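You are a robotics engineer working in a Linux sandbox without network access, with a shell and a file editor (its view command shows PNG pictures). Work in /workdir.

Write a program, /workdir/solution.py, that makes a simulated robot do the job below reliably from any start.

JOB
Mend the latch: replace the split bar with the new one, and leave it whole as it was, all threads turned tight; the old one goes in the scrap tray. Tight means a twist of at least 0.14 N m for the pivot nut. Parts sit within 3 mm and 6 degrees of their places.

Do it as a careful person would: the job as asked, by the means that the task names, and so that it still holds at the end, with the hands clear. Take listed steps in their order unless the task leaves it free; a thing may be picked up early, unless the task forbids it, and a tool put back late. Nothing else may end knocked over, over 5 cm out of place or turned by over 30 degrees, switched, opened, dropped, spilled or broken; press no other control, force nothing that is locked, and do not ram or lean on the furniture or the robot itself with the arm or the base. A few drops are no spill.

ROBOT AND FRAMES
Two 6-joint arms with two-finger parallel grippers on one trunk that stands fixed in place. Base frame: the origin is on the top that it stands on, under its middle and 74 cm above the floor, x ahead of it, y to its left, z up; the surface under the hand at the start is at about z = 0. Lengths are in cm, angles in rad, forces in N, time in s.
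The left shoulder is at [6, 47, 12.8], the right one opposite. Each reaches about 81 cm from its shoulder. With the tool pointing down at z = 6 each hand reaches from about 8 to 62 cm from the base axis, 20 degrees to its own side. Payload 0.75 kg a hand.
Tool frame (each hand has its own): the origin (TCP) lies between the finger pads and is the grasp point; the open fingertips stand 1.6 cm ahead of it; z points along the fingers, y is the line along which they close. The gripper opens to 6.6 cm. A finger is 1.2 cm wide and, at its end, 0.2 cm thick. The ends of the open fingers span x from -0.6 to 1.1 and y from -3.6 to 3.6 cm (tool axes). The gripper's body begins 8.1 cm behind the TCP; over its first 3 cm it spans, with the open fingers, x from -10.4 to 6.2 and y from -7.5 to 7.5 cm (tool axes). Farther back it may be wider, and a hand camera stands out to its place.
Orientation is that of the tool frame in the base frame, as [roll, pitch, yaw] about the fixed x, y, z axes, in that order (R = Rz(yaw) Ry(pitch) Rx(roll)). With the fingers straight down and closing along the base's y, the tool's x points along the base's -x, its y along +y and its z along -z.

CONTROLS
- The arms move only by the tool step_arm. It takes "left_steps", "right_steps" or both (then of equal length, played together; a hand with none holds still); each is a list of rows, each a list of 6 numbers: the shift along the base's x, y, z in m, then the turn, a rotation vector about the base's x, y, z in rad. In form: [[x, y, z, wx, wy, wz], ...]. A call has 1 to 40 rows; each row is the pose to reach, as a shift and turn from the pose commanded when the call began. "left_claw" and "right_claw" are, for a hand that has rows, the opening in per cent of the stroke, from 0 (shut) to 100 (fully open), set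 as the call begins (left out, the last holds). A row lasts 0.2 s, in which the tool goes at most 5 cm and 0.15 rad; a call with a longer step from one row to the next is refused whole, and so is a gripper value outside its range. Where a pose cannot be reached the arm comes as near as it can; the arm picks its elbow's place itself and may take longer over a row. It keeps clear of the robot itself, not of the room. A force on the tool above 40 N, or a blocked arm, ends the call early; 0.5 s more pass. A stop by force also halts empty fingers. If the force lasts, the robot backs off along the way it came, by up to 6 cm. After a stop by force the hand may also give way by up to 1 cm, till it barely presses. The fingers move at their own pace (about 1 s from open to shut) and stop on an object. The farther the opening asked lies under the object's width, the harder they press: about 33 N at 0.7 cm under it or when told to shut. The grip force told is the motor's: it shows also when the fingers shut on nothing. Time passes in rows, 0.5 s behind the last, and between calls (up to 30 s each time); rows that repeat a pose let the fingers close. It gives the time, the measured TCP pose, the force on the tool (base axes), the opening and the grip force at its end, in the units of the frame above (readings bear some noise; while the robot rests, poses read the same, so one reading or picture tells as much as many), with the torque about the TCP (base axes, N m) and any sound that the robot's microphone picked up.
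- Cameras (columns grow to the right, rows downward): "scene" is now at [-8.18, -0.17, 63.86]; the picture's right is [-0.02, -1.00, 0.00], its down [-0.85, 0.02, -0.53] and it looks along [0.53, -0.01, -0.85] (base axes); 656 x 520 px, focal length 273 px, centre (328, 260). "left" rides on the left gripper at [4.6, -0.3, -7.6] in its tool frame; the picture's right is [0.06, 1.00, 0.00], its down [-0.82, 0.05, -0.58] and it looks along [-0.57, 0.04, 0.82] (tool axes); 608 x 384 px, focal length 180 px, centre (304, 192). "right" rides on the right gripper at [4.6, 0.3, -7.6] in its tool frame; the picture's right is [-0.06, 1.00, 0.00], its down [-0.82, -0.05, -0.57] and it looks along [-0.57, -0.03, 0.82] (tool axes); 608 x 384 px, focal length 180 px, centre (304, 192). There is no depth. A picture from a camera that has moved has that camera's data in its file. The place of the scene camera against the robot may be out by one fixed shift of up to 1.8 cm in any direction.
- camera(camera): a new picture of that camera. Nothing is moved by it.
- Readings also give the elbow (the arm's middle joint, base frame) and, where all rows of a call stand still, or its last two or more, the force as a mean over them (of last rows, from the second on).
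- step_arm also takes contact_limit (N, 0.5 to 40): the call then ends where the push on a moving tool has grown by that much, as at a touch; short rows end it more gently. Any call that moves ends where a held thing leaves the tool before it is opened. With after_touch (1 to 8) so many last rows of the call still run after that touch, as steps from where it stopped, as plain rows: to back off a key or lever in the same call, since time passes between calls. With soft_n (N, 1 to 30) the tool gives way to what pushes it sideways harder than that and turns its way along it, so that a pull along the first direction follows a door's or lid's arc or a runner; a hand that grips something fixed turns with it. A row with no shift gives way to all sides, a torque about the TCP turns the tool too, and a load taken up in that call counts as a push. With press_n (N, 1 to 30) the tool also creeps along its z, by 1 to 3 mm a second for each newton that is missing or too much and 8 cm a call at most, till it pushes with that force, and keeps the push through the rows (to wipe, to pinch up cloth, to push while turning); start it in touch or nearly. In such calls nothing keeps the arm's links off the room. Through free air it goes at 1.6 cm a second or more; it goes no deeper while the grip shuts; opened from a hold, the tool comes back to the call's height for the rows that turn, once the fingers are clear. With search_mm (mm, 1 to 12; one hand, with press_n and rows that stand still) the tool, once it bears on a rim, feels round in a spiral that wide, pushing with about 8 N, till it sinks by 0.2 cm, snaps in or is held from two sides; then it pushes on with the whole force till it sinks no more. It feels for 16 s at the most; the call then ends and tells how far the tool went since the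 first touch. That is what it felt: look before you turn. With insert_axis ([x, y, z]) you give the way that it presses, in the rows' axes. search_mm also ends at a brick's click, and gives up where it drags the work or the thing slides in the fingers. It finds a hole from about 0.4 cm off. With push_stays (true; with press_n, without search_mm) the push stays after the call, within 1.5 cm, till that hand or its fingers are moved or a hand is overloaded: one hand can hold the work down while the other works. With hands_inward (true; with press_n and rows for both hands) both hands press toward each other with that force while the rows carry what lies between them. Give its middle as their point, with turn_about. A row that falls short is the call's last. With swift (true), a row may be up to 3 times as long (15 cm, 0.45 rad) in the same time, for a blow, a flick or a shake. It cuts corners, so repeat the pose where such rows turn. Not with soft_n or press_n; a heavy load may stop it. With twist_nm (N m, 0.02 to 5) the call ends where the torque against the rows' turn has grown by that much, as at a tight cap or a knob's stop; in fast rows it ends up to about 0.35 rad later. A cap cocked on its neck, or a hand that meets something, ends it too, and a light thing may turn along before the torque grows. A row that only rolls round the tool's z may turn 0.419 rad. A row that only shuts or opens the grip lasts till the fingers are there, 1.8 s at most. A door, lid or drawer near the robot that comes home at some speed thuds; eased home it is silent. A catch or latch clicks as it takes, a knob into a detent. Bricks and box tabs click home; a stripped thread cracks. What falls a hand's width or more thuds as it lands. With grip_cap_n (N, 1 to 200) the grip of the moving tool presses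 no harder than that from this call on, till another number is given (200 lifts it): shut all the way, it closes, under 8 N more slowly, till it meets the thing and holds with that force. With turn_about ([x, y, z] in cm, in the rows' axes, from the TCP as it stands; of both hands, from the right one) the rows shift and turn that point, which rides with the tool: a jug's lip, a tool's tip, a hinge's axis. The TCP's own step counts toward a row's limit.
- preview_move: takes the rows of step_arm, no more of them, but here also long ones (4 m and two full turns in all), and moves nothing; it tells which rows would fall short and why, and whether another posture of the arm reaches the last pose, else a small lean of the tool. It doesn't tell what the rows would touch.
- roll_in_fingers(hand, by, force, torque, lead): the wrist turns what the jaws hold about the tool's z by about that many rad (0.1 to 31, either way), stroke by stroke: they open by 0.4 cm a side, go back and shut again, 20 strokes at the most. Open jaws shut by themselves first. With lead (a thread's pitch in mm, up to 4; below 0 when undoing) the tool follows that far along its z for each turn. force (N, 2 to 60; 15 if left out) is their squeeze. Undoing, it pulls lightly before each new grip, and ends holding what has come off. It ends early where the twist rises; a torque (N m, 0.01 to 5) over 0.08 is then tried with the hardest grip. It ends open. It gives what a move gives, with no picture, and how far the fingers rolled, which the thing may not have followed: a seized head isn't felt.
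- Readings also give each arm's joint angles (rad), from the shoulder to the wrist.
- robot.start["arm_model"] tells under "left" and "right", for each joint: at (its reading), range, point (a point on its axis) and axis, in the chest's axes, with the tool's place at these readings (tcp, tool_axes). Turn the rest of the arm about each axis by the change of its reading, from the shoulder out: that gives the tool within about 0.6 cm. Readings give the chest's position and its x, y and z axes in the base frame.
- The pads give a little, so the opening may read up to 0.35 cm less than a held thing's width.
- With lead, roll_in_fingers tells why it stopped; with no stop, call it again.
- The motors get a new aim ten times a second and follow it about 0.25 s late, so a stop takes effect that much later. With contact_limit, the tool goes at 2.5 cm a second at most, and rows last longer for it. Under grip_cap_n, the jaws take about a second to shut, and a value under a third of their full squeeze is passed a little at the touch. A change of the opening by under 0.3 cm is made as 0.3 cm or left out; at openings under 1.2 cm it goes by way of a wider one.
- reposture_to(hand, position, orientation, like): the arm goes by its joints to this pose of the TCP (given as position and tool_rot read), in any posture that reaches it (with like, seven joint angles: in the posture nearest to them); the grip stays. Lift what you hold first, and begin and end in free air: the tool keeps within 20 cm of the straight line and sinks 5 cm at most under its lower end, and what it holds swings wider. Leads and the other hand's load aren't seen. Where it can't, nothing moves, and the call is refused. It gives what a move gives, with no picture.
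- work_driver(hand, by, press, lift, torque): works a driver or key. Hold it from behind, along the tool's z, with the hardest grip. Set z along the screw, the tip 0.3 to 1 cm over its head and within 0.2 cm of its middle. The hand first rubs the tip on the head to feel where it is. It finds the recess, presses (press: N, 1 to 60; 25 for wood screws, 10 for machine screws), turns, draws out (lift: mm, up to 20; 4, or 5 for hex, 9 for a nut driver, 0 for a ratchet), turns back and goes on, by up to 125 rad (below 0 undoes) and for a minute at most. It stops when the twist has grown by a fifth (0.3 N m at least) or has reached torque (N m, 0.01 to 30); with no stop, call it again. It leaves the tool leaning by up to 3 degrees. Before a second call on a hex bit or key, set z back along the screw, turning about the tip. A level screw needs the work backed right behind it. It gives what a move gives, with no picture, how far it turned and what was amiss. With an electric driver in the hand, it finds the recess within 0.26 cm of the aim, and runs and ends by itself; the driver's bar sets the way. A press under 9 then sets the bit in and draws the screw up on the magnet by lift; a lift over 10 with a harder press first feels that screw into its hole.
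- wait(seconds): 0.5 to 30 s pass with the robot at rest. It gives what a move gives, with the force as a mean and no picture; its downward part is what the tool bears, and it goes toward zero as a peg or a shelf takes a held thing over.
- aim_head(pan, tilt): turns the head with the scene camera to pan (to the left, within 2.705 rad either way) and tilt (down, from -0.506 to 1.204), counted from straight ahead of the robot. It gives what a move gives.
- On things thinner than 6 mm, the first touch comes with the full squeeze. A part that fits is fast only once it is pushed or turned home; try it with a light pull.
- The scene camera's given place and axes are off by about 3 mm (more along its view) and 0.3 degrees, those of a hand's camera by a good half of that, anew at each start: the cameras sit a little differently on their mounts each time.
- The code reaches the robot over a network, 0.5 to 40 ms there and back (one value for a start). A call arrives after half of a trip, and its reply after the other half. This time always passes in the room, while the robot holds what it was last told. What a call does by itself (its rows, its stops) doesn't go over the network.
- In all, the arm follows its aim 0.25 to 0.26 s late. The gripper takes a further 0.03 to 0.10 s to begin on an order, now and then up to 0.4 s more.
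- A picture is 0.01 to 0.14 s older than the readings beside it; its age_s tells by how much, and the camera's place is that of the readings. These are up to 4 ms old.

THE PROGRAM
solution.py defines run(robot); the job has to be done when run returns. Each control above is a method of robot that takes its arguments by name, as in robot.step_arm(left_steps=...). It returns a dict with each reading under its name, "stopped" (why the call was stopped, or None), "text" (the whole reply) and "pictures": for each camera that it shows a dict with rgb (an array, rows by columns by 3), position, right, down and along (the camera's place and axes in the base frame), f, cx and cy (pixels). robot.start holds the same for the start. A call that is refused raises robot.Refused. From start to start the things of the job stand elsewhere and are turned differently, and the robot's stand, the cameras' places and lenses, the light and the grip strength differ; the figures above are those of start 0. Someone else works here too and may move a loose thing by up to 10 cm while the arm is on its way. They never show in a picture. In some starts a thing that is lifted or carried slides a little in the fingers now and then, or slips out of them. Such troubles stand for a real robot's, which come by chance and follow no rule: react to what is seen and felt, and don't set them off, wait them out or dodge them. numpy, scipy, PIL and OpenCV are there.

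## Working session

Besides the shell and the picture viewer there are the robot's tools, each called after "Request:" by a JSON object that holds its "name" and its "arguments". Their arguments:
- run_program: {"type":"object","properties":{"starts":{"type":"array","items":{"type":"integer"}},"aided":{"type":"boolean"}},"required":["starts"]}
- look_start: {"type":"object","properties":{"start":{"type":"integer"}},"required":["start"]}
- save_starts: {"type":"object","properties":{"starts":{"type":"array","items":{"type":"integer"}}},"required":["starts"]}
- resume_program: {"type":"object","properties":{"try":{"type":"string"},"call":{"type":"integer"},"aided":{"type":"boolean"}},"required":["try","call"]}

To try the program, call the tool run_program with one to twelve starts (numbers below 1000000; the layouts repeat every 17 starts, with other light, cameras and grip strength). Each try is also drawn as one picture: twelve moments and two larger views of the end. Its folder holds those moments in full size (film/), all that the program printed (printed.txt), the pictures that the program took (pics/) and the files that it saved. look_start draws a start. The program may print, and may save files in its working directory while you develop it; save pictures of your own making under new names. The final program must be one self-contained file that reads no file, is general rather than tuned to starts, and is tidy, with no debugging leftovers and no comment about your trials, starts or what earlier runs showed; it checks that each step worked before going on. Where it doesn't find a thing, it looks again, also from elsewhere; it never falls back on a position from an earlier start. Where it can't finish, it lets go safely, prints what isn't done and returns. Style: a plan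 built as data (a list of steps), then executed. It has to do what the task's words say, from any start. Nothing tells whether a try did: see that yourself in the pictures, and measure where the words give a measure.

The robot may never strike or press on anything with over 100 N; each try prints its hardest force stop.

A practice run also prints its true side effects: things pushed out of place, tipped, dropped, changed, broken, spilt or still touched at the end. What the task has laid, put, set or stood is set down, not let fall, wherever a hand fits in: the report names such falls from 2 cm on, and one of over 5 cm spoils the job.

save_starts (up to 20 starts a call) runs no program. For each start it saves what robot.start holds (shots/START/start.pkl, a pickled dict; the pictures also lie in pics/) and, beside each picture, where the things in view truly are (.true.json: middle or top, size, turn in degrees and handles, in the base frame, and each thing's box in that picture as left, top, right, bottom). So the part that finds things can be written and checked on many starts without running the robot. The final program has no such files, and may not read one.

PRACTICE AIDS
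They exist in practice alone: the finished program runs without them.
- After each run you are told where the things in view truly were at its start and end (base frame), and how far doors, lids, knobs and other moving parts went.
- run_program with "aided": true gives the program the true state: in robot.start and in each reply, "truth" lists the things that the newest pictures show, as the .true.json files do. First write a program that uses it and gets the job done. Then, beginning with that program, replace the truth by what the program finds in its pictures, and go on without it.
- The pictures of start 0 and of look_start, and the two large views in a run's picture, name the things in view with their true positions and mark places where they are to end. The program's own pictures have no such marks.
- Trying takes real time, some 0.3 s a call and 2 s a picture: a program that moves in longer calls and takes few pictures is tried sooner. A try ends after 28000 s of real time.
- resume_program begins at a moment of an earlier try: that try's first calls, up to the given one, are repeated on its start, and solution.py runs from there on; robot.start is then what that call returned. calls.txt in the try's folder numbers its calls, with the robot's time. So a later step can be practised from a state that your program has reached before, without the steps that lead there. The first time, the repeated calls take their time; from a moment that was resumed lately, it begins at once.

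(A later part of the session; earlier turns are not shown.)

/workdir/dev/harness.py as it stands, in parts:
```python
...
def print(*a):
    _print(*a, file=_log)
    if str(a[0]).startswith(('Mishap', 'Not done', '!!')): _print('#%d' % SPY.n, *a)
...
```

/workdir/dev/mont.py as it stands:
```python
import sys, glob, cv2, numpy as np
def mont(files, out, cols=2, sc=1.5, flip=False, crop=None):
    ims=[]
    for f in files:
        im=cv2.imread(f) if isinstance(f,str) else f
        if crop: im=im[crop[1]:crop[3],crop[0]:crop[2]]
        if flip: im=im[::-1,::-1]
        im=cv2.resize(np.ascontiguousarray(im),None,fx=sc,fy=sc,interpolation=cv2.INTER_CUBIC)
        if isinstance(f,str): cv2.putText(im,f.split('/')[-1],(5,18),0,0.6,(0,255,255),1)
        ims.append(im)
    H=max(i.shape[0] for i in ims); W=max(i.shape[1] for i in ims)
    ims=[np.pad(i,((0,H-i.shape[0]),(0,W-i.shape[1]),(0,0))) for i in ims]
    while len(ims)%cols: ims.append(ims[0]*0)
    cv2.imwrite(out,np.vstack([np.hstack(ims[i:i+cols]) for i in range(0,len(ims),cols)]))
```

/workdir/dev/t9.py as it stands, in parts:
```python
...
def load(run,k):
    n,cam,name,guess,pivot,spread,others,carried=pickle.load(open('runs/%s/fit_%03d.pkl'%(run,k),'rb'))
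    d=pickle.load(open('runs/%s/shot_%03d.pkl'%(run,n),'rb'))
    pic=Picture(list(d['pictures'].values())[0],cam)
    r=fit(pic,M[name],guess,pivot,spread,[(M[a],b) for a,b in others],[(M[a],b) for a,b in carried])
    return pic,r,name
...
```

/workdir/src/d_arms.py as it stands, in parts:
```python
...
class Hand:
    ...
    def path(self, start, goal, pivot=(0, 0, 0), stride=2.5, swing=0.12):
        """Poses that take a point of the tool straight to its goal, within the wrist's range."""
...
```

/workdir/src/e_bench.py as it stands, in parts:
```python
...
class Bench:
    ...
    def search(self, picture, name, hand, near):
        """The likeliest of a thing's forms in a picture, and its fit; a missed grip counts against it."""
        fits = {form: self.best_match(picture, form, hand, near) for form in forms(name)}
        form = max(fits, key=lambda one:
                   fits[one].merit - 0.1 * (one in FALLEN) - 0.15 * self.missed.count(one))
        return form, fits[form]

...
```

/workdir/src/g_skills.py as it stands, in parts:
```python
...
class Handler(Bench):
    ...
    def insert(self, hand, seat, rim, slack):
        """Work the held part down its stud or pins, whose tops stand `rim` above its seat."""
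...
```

Request:
{"name": "run_program", "arguments": {"starts": [0,2,6,7,8,9,12,16], "aided": true}}

```text
start 0: the program ran to its end; ended at 1060 s after 400 calls; force stops 0; side effects: none; picture: runs/038_start0/film.png
truly, at the start (base frame, cm): new bar middle [30.8, -11.5, 2.0], turned -176.0 degrees; latch staple middle [38.3, 2.0, 3.6], turned -90.0 degrees; latch keeper middle [35.0, -6.6, 3.6], turned -90.0 degrees; pivot nut middle [37.7, 18.0, 4.9], turned -90.0 degrees; split bar middle [37.7, 6.0, 4.2], turned -90.0 degrees; latch scrap top [36.7, -22.0, 0.4], turned -90.0 degrees; scrap tray middle [36.7, -22.0, 1.5], turned -90.0 degrees; latch leaflet middle [59.8, 11.9, 13.3], turned -89.0 degrees; front shoe middle [24.4, 47.1, 2.5], turned -90.0 degrees; shoe spring middle [26.3, 52.9, 1.4], turned -90.0 degrees; shoe spring middle [22.5, 52.9, 1.4], turned -90.0 degrees
truly, at the end (base frame, cm): new bar middle [30.8, -11.5, 2.0], turned -176.0 degrees; latch staple middle [32.6, 5.4, 3.6], turned -180.0 degrees; latch keeper middle [35.0, -6.6, 3.6], turned -90.0 degrees; pivot nut middle [33.4, 20.5, 3.5], turned 15.0 degrees; split bar middle [23.2, -3.6, 2.8], turned -156.0 degrees; latch scrap top [36.7, -22.0, 0.4], turned -90.0 degrees; scrap tray middle [36.7, -22.0, 1.5], turned -90.0 degrees; front shoe middle [24.4, 47.1, 2.5], turned -90.0 degrees; shoe spring middle [22.5, 52.9, 1.4], turned -90.0 degrees; shoe spring middle [26.3, 52.9, 1.4], turned -90.0 degrees
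#120 !! test drop of old bar at [18.  0.  9.]
#122 Mishap: the old bar slipped out of the left hand
#137 !! test drop of old bar at [25. -7.  9.]
#139 Mishap: the old bar slipped out of the right hand
#166 Mishap: the old bar is nowhere to be seen
#192 Mishap: the old bar is nowhere to be seen
#218 Mishap: the old bar is nowhere to be seen
#244 Mishap: the old bar is nowhere to be seen
#270 Mishap: the old bar is nowhere to be seen
#296 Mishap: the old bar is nowhere to be seen
#322 Mishap: the old bar is nowhere to be seen
#348 Mishap: the old bar is nowhere to be seen
#374 Mishap: the old bar is nowhere to be seen
#400 Mishap: the old bar is nowhere to be seen
#400 Not done lay the split bar in the scrap tray

start 2: the program ran to its end; ended at 849 s after 429 calls; force stops 0; side effects: none; picture: runs/038_start2/film.png
truly, at the start (base frame, cm): new bar middle [24.6, 13.2, 2.0], turned 88.0 degrees; latch staple middle [38.3, 2.0, 3.6], turned -90.0 degrees; latch keeper middle [35.0, -6.6, 3.6], turned -90.0 degrees; pivot nut middle [37.7, 18.0, 4.9], turned -90.0 degrees; split bar middle [37.7, 6.0, 4.2], turned -90.0 degrees; latch scrap top [36.7, -22.0, 0.4], turned -90.0 degrees; scrap tray middle [36.7, -22.0, 1.5], turned -90.0 degrees; latch leaflet middle [57.9, 17.4, 13.3], turned -92.0 degrees; front shoe middle [24.4, 47.1, 2.5], turned -90.0 degrees; shoe spring middle [26.3, 52.9, 1.4], turned -90.0 degrees; shoe spring middle [22.5, 52.9, 1.4], turned -90.0 degrees
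truly, at the end (base frame, cm): new bar middle [37.7, 6.0, 4.2], turned -90.0 degrees; latch staple middle [38.3, 2.0, 3.6], turned -90.0 degrees; latch keeper middle [35.0, -6.6, 3.6], turned -90.0 degrees; pivot nut middle [37.7, 18.0, 4.9], turned 150.0 degrees; split bar middle [37.6, -22.5, 2.4], turned 180.0 degrees; latch scrap top [36.6, -21.8, 0.4], turned -90.0 degrees; front shoe middle [24.4, 47.1, 2.5], turned -90.0 degrees; shoe spring middle [22.5, 52.9, 1.4], turned -90.0 degrees; shoe spring middle [26.3, 52.9, 1.4], turned -90.0 degrees; scrap tray middle [36.6, -21.8, 1.5], turned -90.0 degrees; latch leaflet middle [57.9, 17.4, 13.3], turned -92.0 degrees
#115 !! test drop of old bar at [14.  0.  9.]
#117 Mishap: the old bar slipped out of the left hand
#132 !! test drop of old bar at [ 31. -16.   9.]
#134 Mishap: the old bar slipped out of the right hand
#145 Mishap: the old bar is not in sight
#175 Mishap: the old bar is nowhere to be seen
#185 Mishap: the old bar is not in sight
#204 Mishap: the new bar slipped out of the left hand
#219 !! test drop of new bar at [33. 10.  9.]
#221 Mishap: the new bar slipped out of the left hand
#236 !! test drop of new bar at [29.  6.  9.]
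#238 Mishap: the new bar slipped out of the left hand
ALL DONE [0, 0]

start 6: the program ran to its end; ended at 1036 s after 407 calls; force stops 0; side effects: none; picture: runs/038_start6/film.png
truly, at the start (base frame, cm): new bar middle [12.5, -20.9, 2.0], turned -33.0 degrees; latch staple middle [38.3, -18.0, 3.6], turned -90.0 degrees; latch keeper middle [34.9, -26.6, 3.6], turned -90.0 degrees; pivot nut middle [37.7, -2.0, 4.9], turned -90.0 degrees; split bar middle [37.7, -14.0, 4.2], turned -90.0 degrees; latch scrap top [36.7, -42.0, 0.4], turned -90.0 degrees; scrap tray middle [36.7, -42.0, 1.5], turned -90.0 degrees; drum clamp plate middle [24.4, 54.8, 2.2], turned -90.0 degrees; setting plate middle [24.4, 60.0, 2.1], turned -90.0 degrees; shoe spring middle [26.3, 32.9, 1.4], turned -90.0 degrees; shoe spring middle [22.5, 32.9, 1.4], turned -90.0 degrees; front shoe middle [24.4, 27.1, 2.5], turned -90.0 degrees
truly, at the end (base frame, cm): new bar middle [12.5, -20.9, 2.0], turned -33.0 degrees; latch staple middle [32.2, -15.2, 3.6], turned 0.0 degrees; latch keeper middle [34.9, -26.6, 3.6], turned -90.0 degrees; pivot nut middle [33.3, 0.6, 3.5], turned 151.0 degrees; split bar middle [38.8, -32.1, 1.4], turned -1.0 degrees; latch scrap top [36.7, -42.0, 0.4], turned -90.0 degrees; scrap tray middle [36.7, -42.0, 1.5], turned -90.0 degrees; front shoe middle [24.4, 27.1, 2.5], turned -90.0 degrees; shoe spring middle [22.5, 32.9, 1.4], turned -90.0 degrees; shoe spring middle [26.3, 32.9, 1.4], turned -90.0 degrees; drum clamp plate middle [24.4, 54.8, 2.2], turned -90.0 degrees; latch leaflet middle [57.5, -7.8, 13.3], turned -93.0 degrees; setting plate middle [24.4, 60.0, 2.1], turned -90.0 degrees
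#115 !! test drop of old bar at [ 34. -36.  10.]
#117 Mishap: the old bar slipped out of the right hand
#144 Mishap: the old bar is nowhere to be seen
#170 Mishap: the old bar is nowhere to be seen
#196 Mishap: the old bar is nowhere to be seen
#222 Mishap: the old bar is nowhere to be seen
#248 Mishap: the old bar is nowhere to be seen
#274 Mishap: the old bar is nowhere to be seen
#302 !! old bar went [ 33.5 -34.2   1.4] -> [ 38.5 -32.3   1.4] tilt 90
#302 Mishap: the old bar is not where it was
#329 Mishap: the old bar is nowhere to be seen
#355 Mishap: the old bar is nowhere to be seen
#381 Mishap: the old bar is nowhere to be seen
#407 Mishap: the old bar is nowhere to be seen
#407 Not done lay the split bar in the scrap tray

start 7: the program ran to its end; ended at 1200 s after 519 calls; force stops 0; side effects: none; picture: runs/038_start7/film.png
truly, at the start (base frame, cm): new bar middle [21.7, 11.0, 2.0], turned 92.0 degrees; latch staple middle [38.3, 2.0, 3.6], turned -90.0 degrees; latch keeper middle [34.9, -6.6, 3.6], turned -90.0 degrees; pivot nut middle [37.7, 18.0, 4.9], turned -90.0 degrees; split bar middle [37.7, 6.0, 4.2], turned -90.0 degrees; latch scrap top [36.7, -22.0, 0.4], turned -90.0 degrees; scrap tray middle [36.7, -22.0, 1.5], turned -90.0 degrees; latch leaflet middle [59.0, 11.0, 13.3], turned -89.0 degrees; front shoe middle [24.4, 47.1, 2.5], turned -90.0 degrees; shoe spring middle [26.3, 52.9, 1.4], turned -90.0 degrees; shoe spring middle [22.5, 52.9, 1.4], turned -90.0 degrees
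truly, at the end (base frame, cm): new bar middle [20.2, 2.6, 1.4], turned -116.0 degrees; latch staple middle [32.3, 4.8, 3.6], turned -180.0 degrees; latch keeper middle [34.9, -6.6, 3.6], turned -90.0 degrees; pivot nut middle [33.0, 20.5, 3.5], turned -17.0 degrees; split bar middle [36.8, -22.0, 2.4], turned -179.0 degrees; latch scrap top [36.7, -22.0, 0.4], turned -90.0 degrees; scrap tray middle [36.7, -22.0, 1.5], turned -90.0 degrees; front shoe middle [24.4, 47.1, 2.5], turned -90.0 degrees; shoe spring middle [26.3, 52.9, 1.4], turned -90.0 degrees; shoe spring middle [22.5, 52.9, 1.4], turned -90.0 degrees; latch leaflet middle [59.0, 11.0, 13.3], turned -89.0 degrees
#124 !! test drop of old bar at [29.  4.  9.]
#126 Mishap: the old bar slipped out of the left hand
#129 !! new bar went [21.7 11.   2. ] -> [19.6 11.1  2. ] tilt 0
#138 Mishap: the fingers met something on their way to the old bar
#148 !! test drop of old bar at [ 33. -16.  10.]
#150 Mishap: the old bar slipped out of the right hand
#160 Mishap: the fingers did not get hold of the old bar
#163 !! old bar went [ 34.2 -14.    3.9] -> [ 33.4 -12.6   2. ] tilt 0
#195 !! test drop of new bar at [19. 10.  9.]
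#197 Mishap: the new bar slipped out of the left hand
#217 !! test drop of new bar at [26.  8.  8.]
#219 Mishap: the new bar slipped out of the left hand
#265 Mishap: the new bar does not go on
#303 Mishap: the new bar is nowhere to be seen
#330 Mishap: the new bar is nowhere to be seen
#357 Mishap: the new bar is nowhere to be seen
#384 Mishap: the new bar is nowhere to be seen
#411 Mishap: the new bar is nowhere to be seen
#438 Mishap: the new bar is nowhere to be seen
#465 Mishap: the new bar is nowhere to be seen
#492 Mishap: the new bar is nowhere to be seen
#519 Mishap: the new bar is nowhere to be seen
#519 Not done set the new bar on the stud

start 8: the program ran to its end; ended at 1098 s after 416 calls; force stops 0; side effects: none; picture: runs/038_start8/film.png
truly, at the start (base frame, cm): new bar middle [19.8, -2.2, 2.0], turned -67.0 degrees; latch staple middle [38.3, -13.0, 3.6], turned -90.0 degrees; latch keeper middle [34.9, -21.6, 3.6], turned -90.0 degrees; pivot nut middle [37.7, 3.0, 4.9], turned -90.0 degrees; split bar middle [37.7, -9.0, 4.2], turned -90.0 degrees; latch scrap top [36.7, -37.0, 0.4], turned -90.0 degrees; shoe spring middle [26.3, 37.9, 1.4], turned -90.0 degrees; shoe spring middle [22.5, 37.9, 1.4], turned -90.0 degrees; front shoe middle [24.4, 32.1, 2.5], turned -90.0 degrees; scrap tray middle [36.7, -37.0, 1.5], turned -90.0 degrees
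truly, at the end (base frame, cm): new bar middle [19.8, -2.2, 2.0], turned -67.0 degrees; latch staple middle [32.0, -10.1, 3.6], turned 4.0 degrees; latch keeper middle [34.9, -21.6, 3.6], turned -90.0 degrees; pivot nut middle [31.1, 5.6, 3.5], turned -20.0 degrees; split bar middle [35.3, -7.6, 3.6], turned -79.0 degrees; latch scrap top [36.7, -37.0, 0.4], turned -90.0 degrees; scrap tray middle [36.7, -37.0, 1.5], turned -90.0 degrees; front shoe middle [24.4, 32.1, 2.5], turned -90.0 degrees; shoe spring middle [26.3, 37.9, 1.4], turned -90.0 degrees; shoe spring middle [22.5, 37.9, 1.4], turned -90.0 degrees; drum clamp plate middle [24.4, 59.8, 2.2], turned -90.0 degrees; latch leaflet middle [58.9, -1.4, 13.3], turned -91.0 degrees
#126 !! test drop of old bar at [37. -7.  9.]
#128 Mishap: the old bar slipped out of the left hand
#132 !! nut went [33.2  5.5  3.5] -> [31.1  5.6  3.5] tilt 0
#156 Mishap: the old bar is nowhere to be seen
#182 Mishap: the old bar is nowhere to be seen
#208 Mishap: the old bar is nowhere to be seen
#234 Mishap: the old bar is nowhere to be seen
#260 Mishap: the old bar is nowhere to be seen
#286 Mishap: the old bar is nowhere to be seen
#312 Mishap: the old bar is nowhere to be seen
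#338 Mishap: the old bar is nowhere to be seen
#364 Mishap: the old bar is nowhere to be seen
#390 Mishap: the old bar is nowhere to be seen
#416 Mishap: the old bar is nowhere to be seen
#416 Not done lay the split bar in the scrap tray

start 9: the program ran to its end; ended at 540 s after 229 calls; force stops 0; side effects: none; picture: runs/038_start9/film.png
truly, at the start (base frame, cm): new bar middle [22.4, -12.0, 2.0], turned -2.0 degrees; latch staple middle [38.3, 2.0, 3.6], turned -90.0 degrees; latch keeper middle [35.0, -6.6, 3.6], turned -90.0 degrees; pivot nut middle [37.7, 18.0, 4.9], turned -90.0 degrees; split bar middle [37.7, 6.0, 4.2], turned -90.0 degrees; latch scrap top [36.7, -22.0, 0.4], turned -90.0 degrees; scrap tray middle [36.7, -22.0, 1.5], turned -90.0 degrees; latch leaflet middle [59.1, 13.0, 13.3], turned -92.0 degrees; front shoe middle [24.4, 47.1, 2.5], turned -90.0 degrees
truly, at the end (base frame, cm): new bar middle [22.4, -12.0, 2.0], turned -2.0 degrees; latch staple middle [32.3, 5.2, 3.6], turned -180.0 degrees; latch keeper middle [35.0, -6.6, 3.6], turned -90.0 degrees; pivot nut middle [33.0, 20.6, 3.5], turned -18.0 degrees; split bar middle [26.2, -2.4, 1.8], turned -168.0 degrees; latch scrap top [36.7, -22.0, 0.4], turned -90.0 degrees; front shoe middle [24.4, 47.1, 2.5], turned -90.0 degrees; scrap tray middle [36.7, -22.0, 1.5], turned -90.0 degrees; shoe spring middle [26.3, 52.9, 1.4], turned -90.0 degrees; shoe spring middle [22.5, 52.9, 1.4], turned -90.0 degrees; latch leaflet middle [59.1, 13.0, 13.3], turned -92.0 degrees
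#122 !! test drop of old bar at [20.  8.  9.]
#124 Mishap: the old bar slipped out of the left hand
#139 !! test drop of old bar at [27. -4. 10.]
#141 Mishap: the old bar slipped out of the right hand
#146 Mishap: the old bar is not where it was
#153 Mishap: the old bar is not where it was
#162 Mishap: the old bar is not where it was
#170 Mishap: the old bar is not where it was
#179 Mishap: the old bar is not where it was
#187 Mishap: the old bar is not where it was
#198 Mishap: the old bar is not in sight
#211 Mishap: the old bar is not where it was
#219 Mishap: the old bar is not where it was
#228 Mishap: the old bar is not where it was
#229 Not done lay the split bar in the scrap tray

start 12: the program ran to its end; ended at 1136 s after 418 calls; force stops 0; side effects: none; picture: runs/038_start12/film.png
truly, at the start (base frame, cm): new bar middle [15.4, 3.5, 2.0], turned -57.0 degrees; latch staple middle [38.3, -8.0, 3.6], turned -90.0 degrees; latch keeper middle [34.9, -16.6, 3.6], turned -90.0 degrees; pivot nut middle [37.7, 8.0, 4.9], turned -90.0 degrees; split bar middle [37.7, -4.0, 4.2], turned -90.0 degrees; latch scrap top [36.7, -32.0, 0.4], turned -90.0 degrees; scrap tray middle [36.7, -32.0, 1.5], turned -90.0 degrees; latch leaflet middle [56.9, 0.9, 13.3], turned -88.0 degrees; front shoe middle [24.4, 37.1, 2.5], turned -90.0 degrees; shoe spring middle [26.3, 42.9, 1.4], turned -90.0 degrees; shoe spring middle [22.5, 42.9, 1.4], turned -90.0 degrees
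truly, at the end (base frame, cm): new bar middle [15.4, 3.5, 2.0], turned -57.0 degrees; latch staple middle [31.9, -5.1, 3.6], turned 1.0 degrees; latch keeper middle [34.9, -16.6, 3.6], turned -90.0 degrees; pivot nut middle [33.4, 10.3, 3.5], turned -15.0 degrees; split bar middle [35.4, -5.5, 3.6], turned -78.0 degrees; latch scrap top [36.7, -32.0, 0.4], turned -90.0 degrees; scrap tray middle [36.7, -32.0, 1.5], turned -90.0 degrees; front shoe middle [24.4, 37.1, 2.5], turned -90.0 degrees; shoe spring middle [26.3, 42.9, 1.4], turned -90.0 degrees; shoe spring middle [22.5, 42.9, 1.4], turned -90.0 degrees; latch leaflet middle [56.9, 0.9, 13.3], turned -88.0 degrees
#128 !! test drop of old bar at [37. -4.  8.]
#130 Mishap: the old bar slipped out of the left hand
#158 Mishap: the old bar is nowhere to be seen
#184 Mishap: the old bar is nowhere to be seen
#210 Mishap: the old bar is nowhere to be seen
#236 Mishap: the old bar is nowhere to be seen
#262 Mishap: the old bar is nowhere to be seen
#288 Mishap: the old bar is nowhere to be seen
#314 Mishap: the old bar is nowhere to be seen
#340 Mishap: the old bar is nowhere to be seen
#366 Mishap: the old bar is nowhere to be seen
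#392 Mishap: the old bar is nowhere to be seen
#418 Mishap: the old bar is nowhere to be seen
#418 Not done lay the split bar in the scrap tray

start 16: the program ran to its end; ended at 1122 s after 401 calls; force stops 0; side effects: none; picture: runs/038_start16/film.png
truly, at the start (base frame, cm): new bar middle [17.4, -6.2, 2.0], turned 128.0 degrees; latch staple middle [38.3, -18.0, 3.6], turned -90.0 degrees; latch keeper middle [34.9, -26.6, 3.6], turned -90.0 degrees; pivot nut middle [37.7, -2.0, 4.9], turned -90.0 degrees; split bar middle [37.7, -14.0, 4.2], turned -90.0 degrees; latch scrap top [36.7, -42.0, 0.4], turned -90.0 degrees; scrap tray middle [36.7, -42.0, 1.5], turned -90.0 degrees; shoe spring middle [26.3, 32.9, 1.4], turned -90.0 degrees; shoe spring middle [22.5, 32.9, 1.4], turned -90.0 degrees; front shoe middle [24.4, 27.1, 2.5], turned -90.0 degrees; latch leaflet middle [59.8, -11.0, 13.3], turned -98.0 degrees
truly, at the end (base frame, cm): new bar middle [17.0, -6.3, 2.0], turned 126.0 degrees; latch staple middle [32.3, -15.1, 3.6], turned 1.0 degrees; latch keeper middle [34.9, -26.6, 3.6], turned -90.0 degrees; pivot nut middle [33.3, 0.5, 3.5], turned 146.0 degrees; split bar middle [26.9, -24.4, 2.9], turned -82.0 degrees; latch scrap top [36.7, -42.0, 0.4], turned -90.0 degrees; scrap tray middle [36.7, -42.0, 1.5], turned -90.0 degrees; front shoe middle [24.4, 27.1, 2.5], turned -90.0 degrees; shoe spring middle [22.5, 32.9, 1.4], turned -90.0 degrees; shoe spring middle [26.3, 32.9, 1.4], turned -90.0 degrees; latch leaflet middle [59.8, -11.0, 13.3], turned -98.0 degrees
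#131 !! test drop of old bar at [ 31. -24.   9.]
#133 Mishap: the old bar slipped out of the right hand
#144 Mishap: the fingers did not get hold of the old bar
#166 Mishap: the fingers did not get hold of the old bar
#169 !! old bar went [ 27.3 -24.5   2.1] -> [ 26.9 -24.4   2.9] tilt 90
#193 Mishap: the old bar is nowhere to be seen
#219 Mishap: the old bar is nowhere to be seen
#245 Mishap: the old bar is nowhere to be seen
#271 Mishap: the old bar is nowhere to be seen
#297 Mishap: the old bar is nowhere to be seen
#323 Mishap: the old bar is nowhere to be seen
#349 Mishap: the old bar is nowhere to be seen
#375 Mishap: the old bar is nowhere to be seen
#401 Mishap: the old bar is nowhere to be seen
#401 Not done lay the split bar in the scrap tray
```

```bash
cd /workdir && python3 - <<'E'
import re,glob,pickle,cv2,sys,numpy as np
sys.path.insert(0,'dev')
from mont import mont
ims=[]
for s in (0,2,6,7,8,9,12,16):
    L=open(f'runs/038_start{s}/log.txt').read().split('\n'); want=None; out=[]
    for l in L:
        m=re.search(r'the (old|new) bar slipped|does not go on',l)
        if m: want={'old':'split bar','new':'new bar',None:'new bar'}[m.group(1)]
        if want and ' camera ' in l:
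            m=re.search(want+r'(\[[^]]*\] y\S+ t\d+)',l)
            if m: out.append(l.split()[0]+' '+want[:3]+m.group(1).replace(' ','')); want=None
    print(s,' | '.join(out))
for s,n in ((0,None),(6,None),(7,None),(8,None),(9,None),(12,None),(16,None),(2,136)):
    fs=sorted(glob.glob(f'runs/038_start{s}/shot_*.pkl'))
    for f in fs[::-1]:
        d=pickle.load(open(f,'rb'))
        if n and int(f[-7:-4])>n+4: continue
        nm='new bar' if s==7 else 'split bar'
        t=[t for t in d['truth'] if t['name']==nm]
        if not t: continue
        cam=list(d['pictures'])[0]; p=d['pictures'][cam]
        if cam=='scene' and s not in (9,2) or s in (9,2):
            c=np.array(t[0]['centre'])-p['position']; z=c@p['along']; u=p['cx']+p['f']*(c@p['right'])/z; v=p['cy']+p['f']*(c@p['down'])/z
            hw=int(min(190,p['f']*19/z)); im=np.pad(p['rgb'][...,::-1],((300,300),(300,300),(0,0)))[int(v)+300-hw:int(v)+300+hw,int(u)+300-hw:int(u)+300+hw]
            im=cv2.resize(im,(380,380),interpolation=cv2.INTER_CUBIC); cv2.putText(im,f'{s} {f[-7:-4]} t{t[0]["tilt"]}',(4,16),0,.6,(0,255,255),2); ims.append(im); break
mont(ims,'v/a.png',4,1)
E
```

```text
0 #126 spl[17.9,1.0,2.0]y-128.0t0 | #142 spl[23.2,-3.6,2.8]y-156.0t93
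2 #121 spl[14.8,-0.6,2.0]y-110.0t0 | #137 spl[31.3,-14.5,4.1]y-161.0t22 | #208 new[24.5,13.3,2.0]y88.0t0 | #224 new[32.7,6.4,6.9]y-19.0t0 | #242 new[25.6,3.9,2.0]y-87.0t0
6 #120 spl[33.5,-34.2,1.4]y-2.0t90
7 #129 spl[22.8,3.5,2.0]y-92.0t0 | #153 spl[34.2,-14.0,3.9]y-164.0t23 | #200 new[20.0,9.2,4.5]y147.0t12 | #222 new[25.9,5.8,2.8]y-152.0t164 | #267 new[38.3,6.3,8.6]y-86.0t170
8 #132 spl[35.3,-7.6,3.6]y-79.0t90
9 #127 spl[22.9,7.5,2.0]y-108.0t0 | #144 spl[26.2,-2.1,1.8]y-169.0t166
12 #134 spl[35.4,-5.5,3.6]y-78.0t90
16 #136 spl[28.0,-24.3,2.1]y-85.0t135
```

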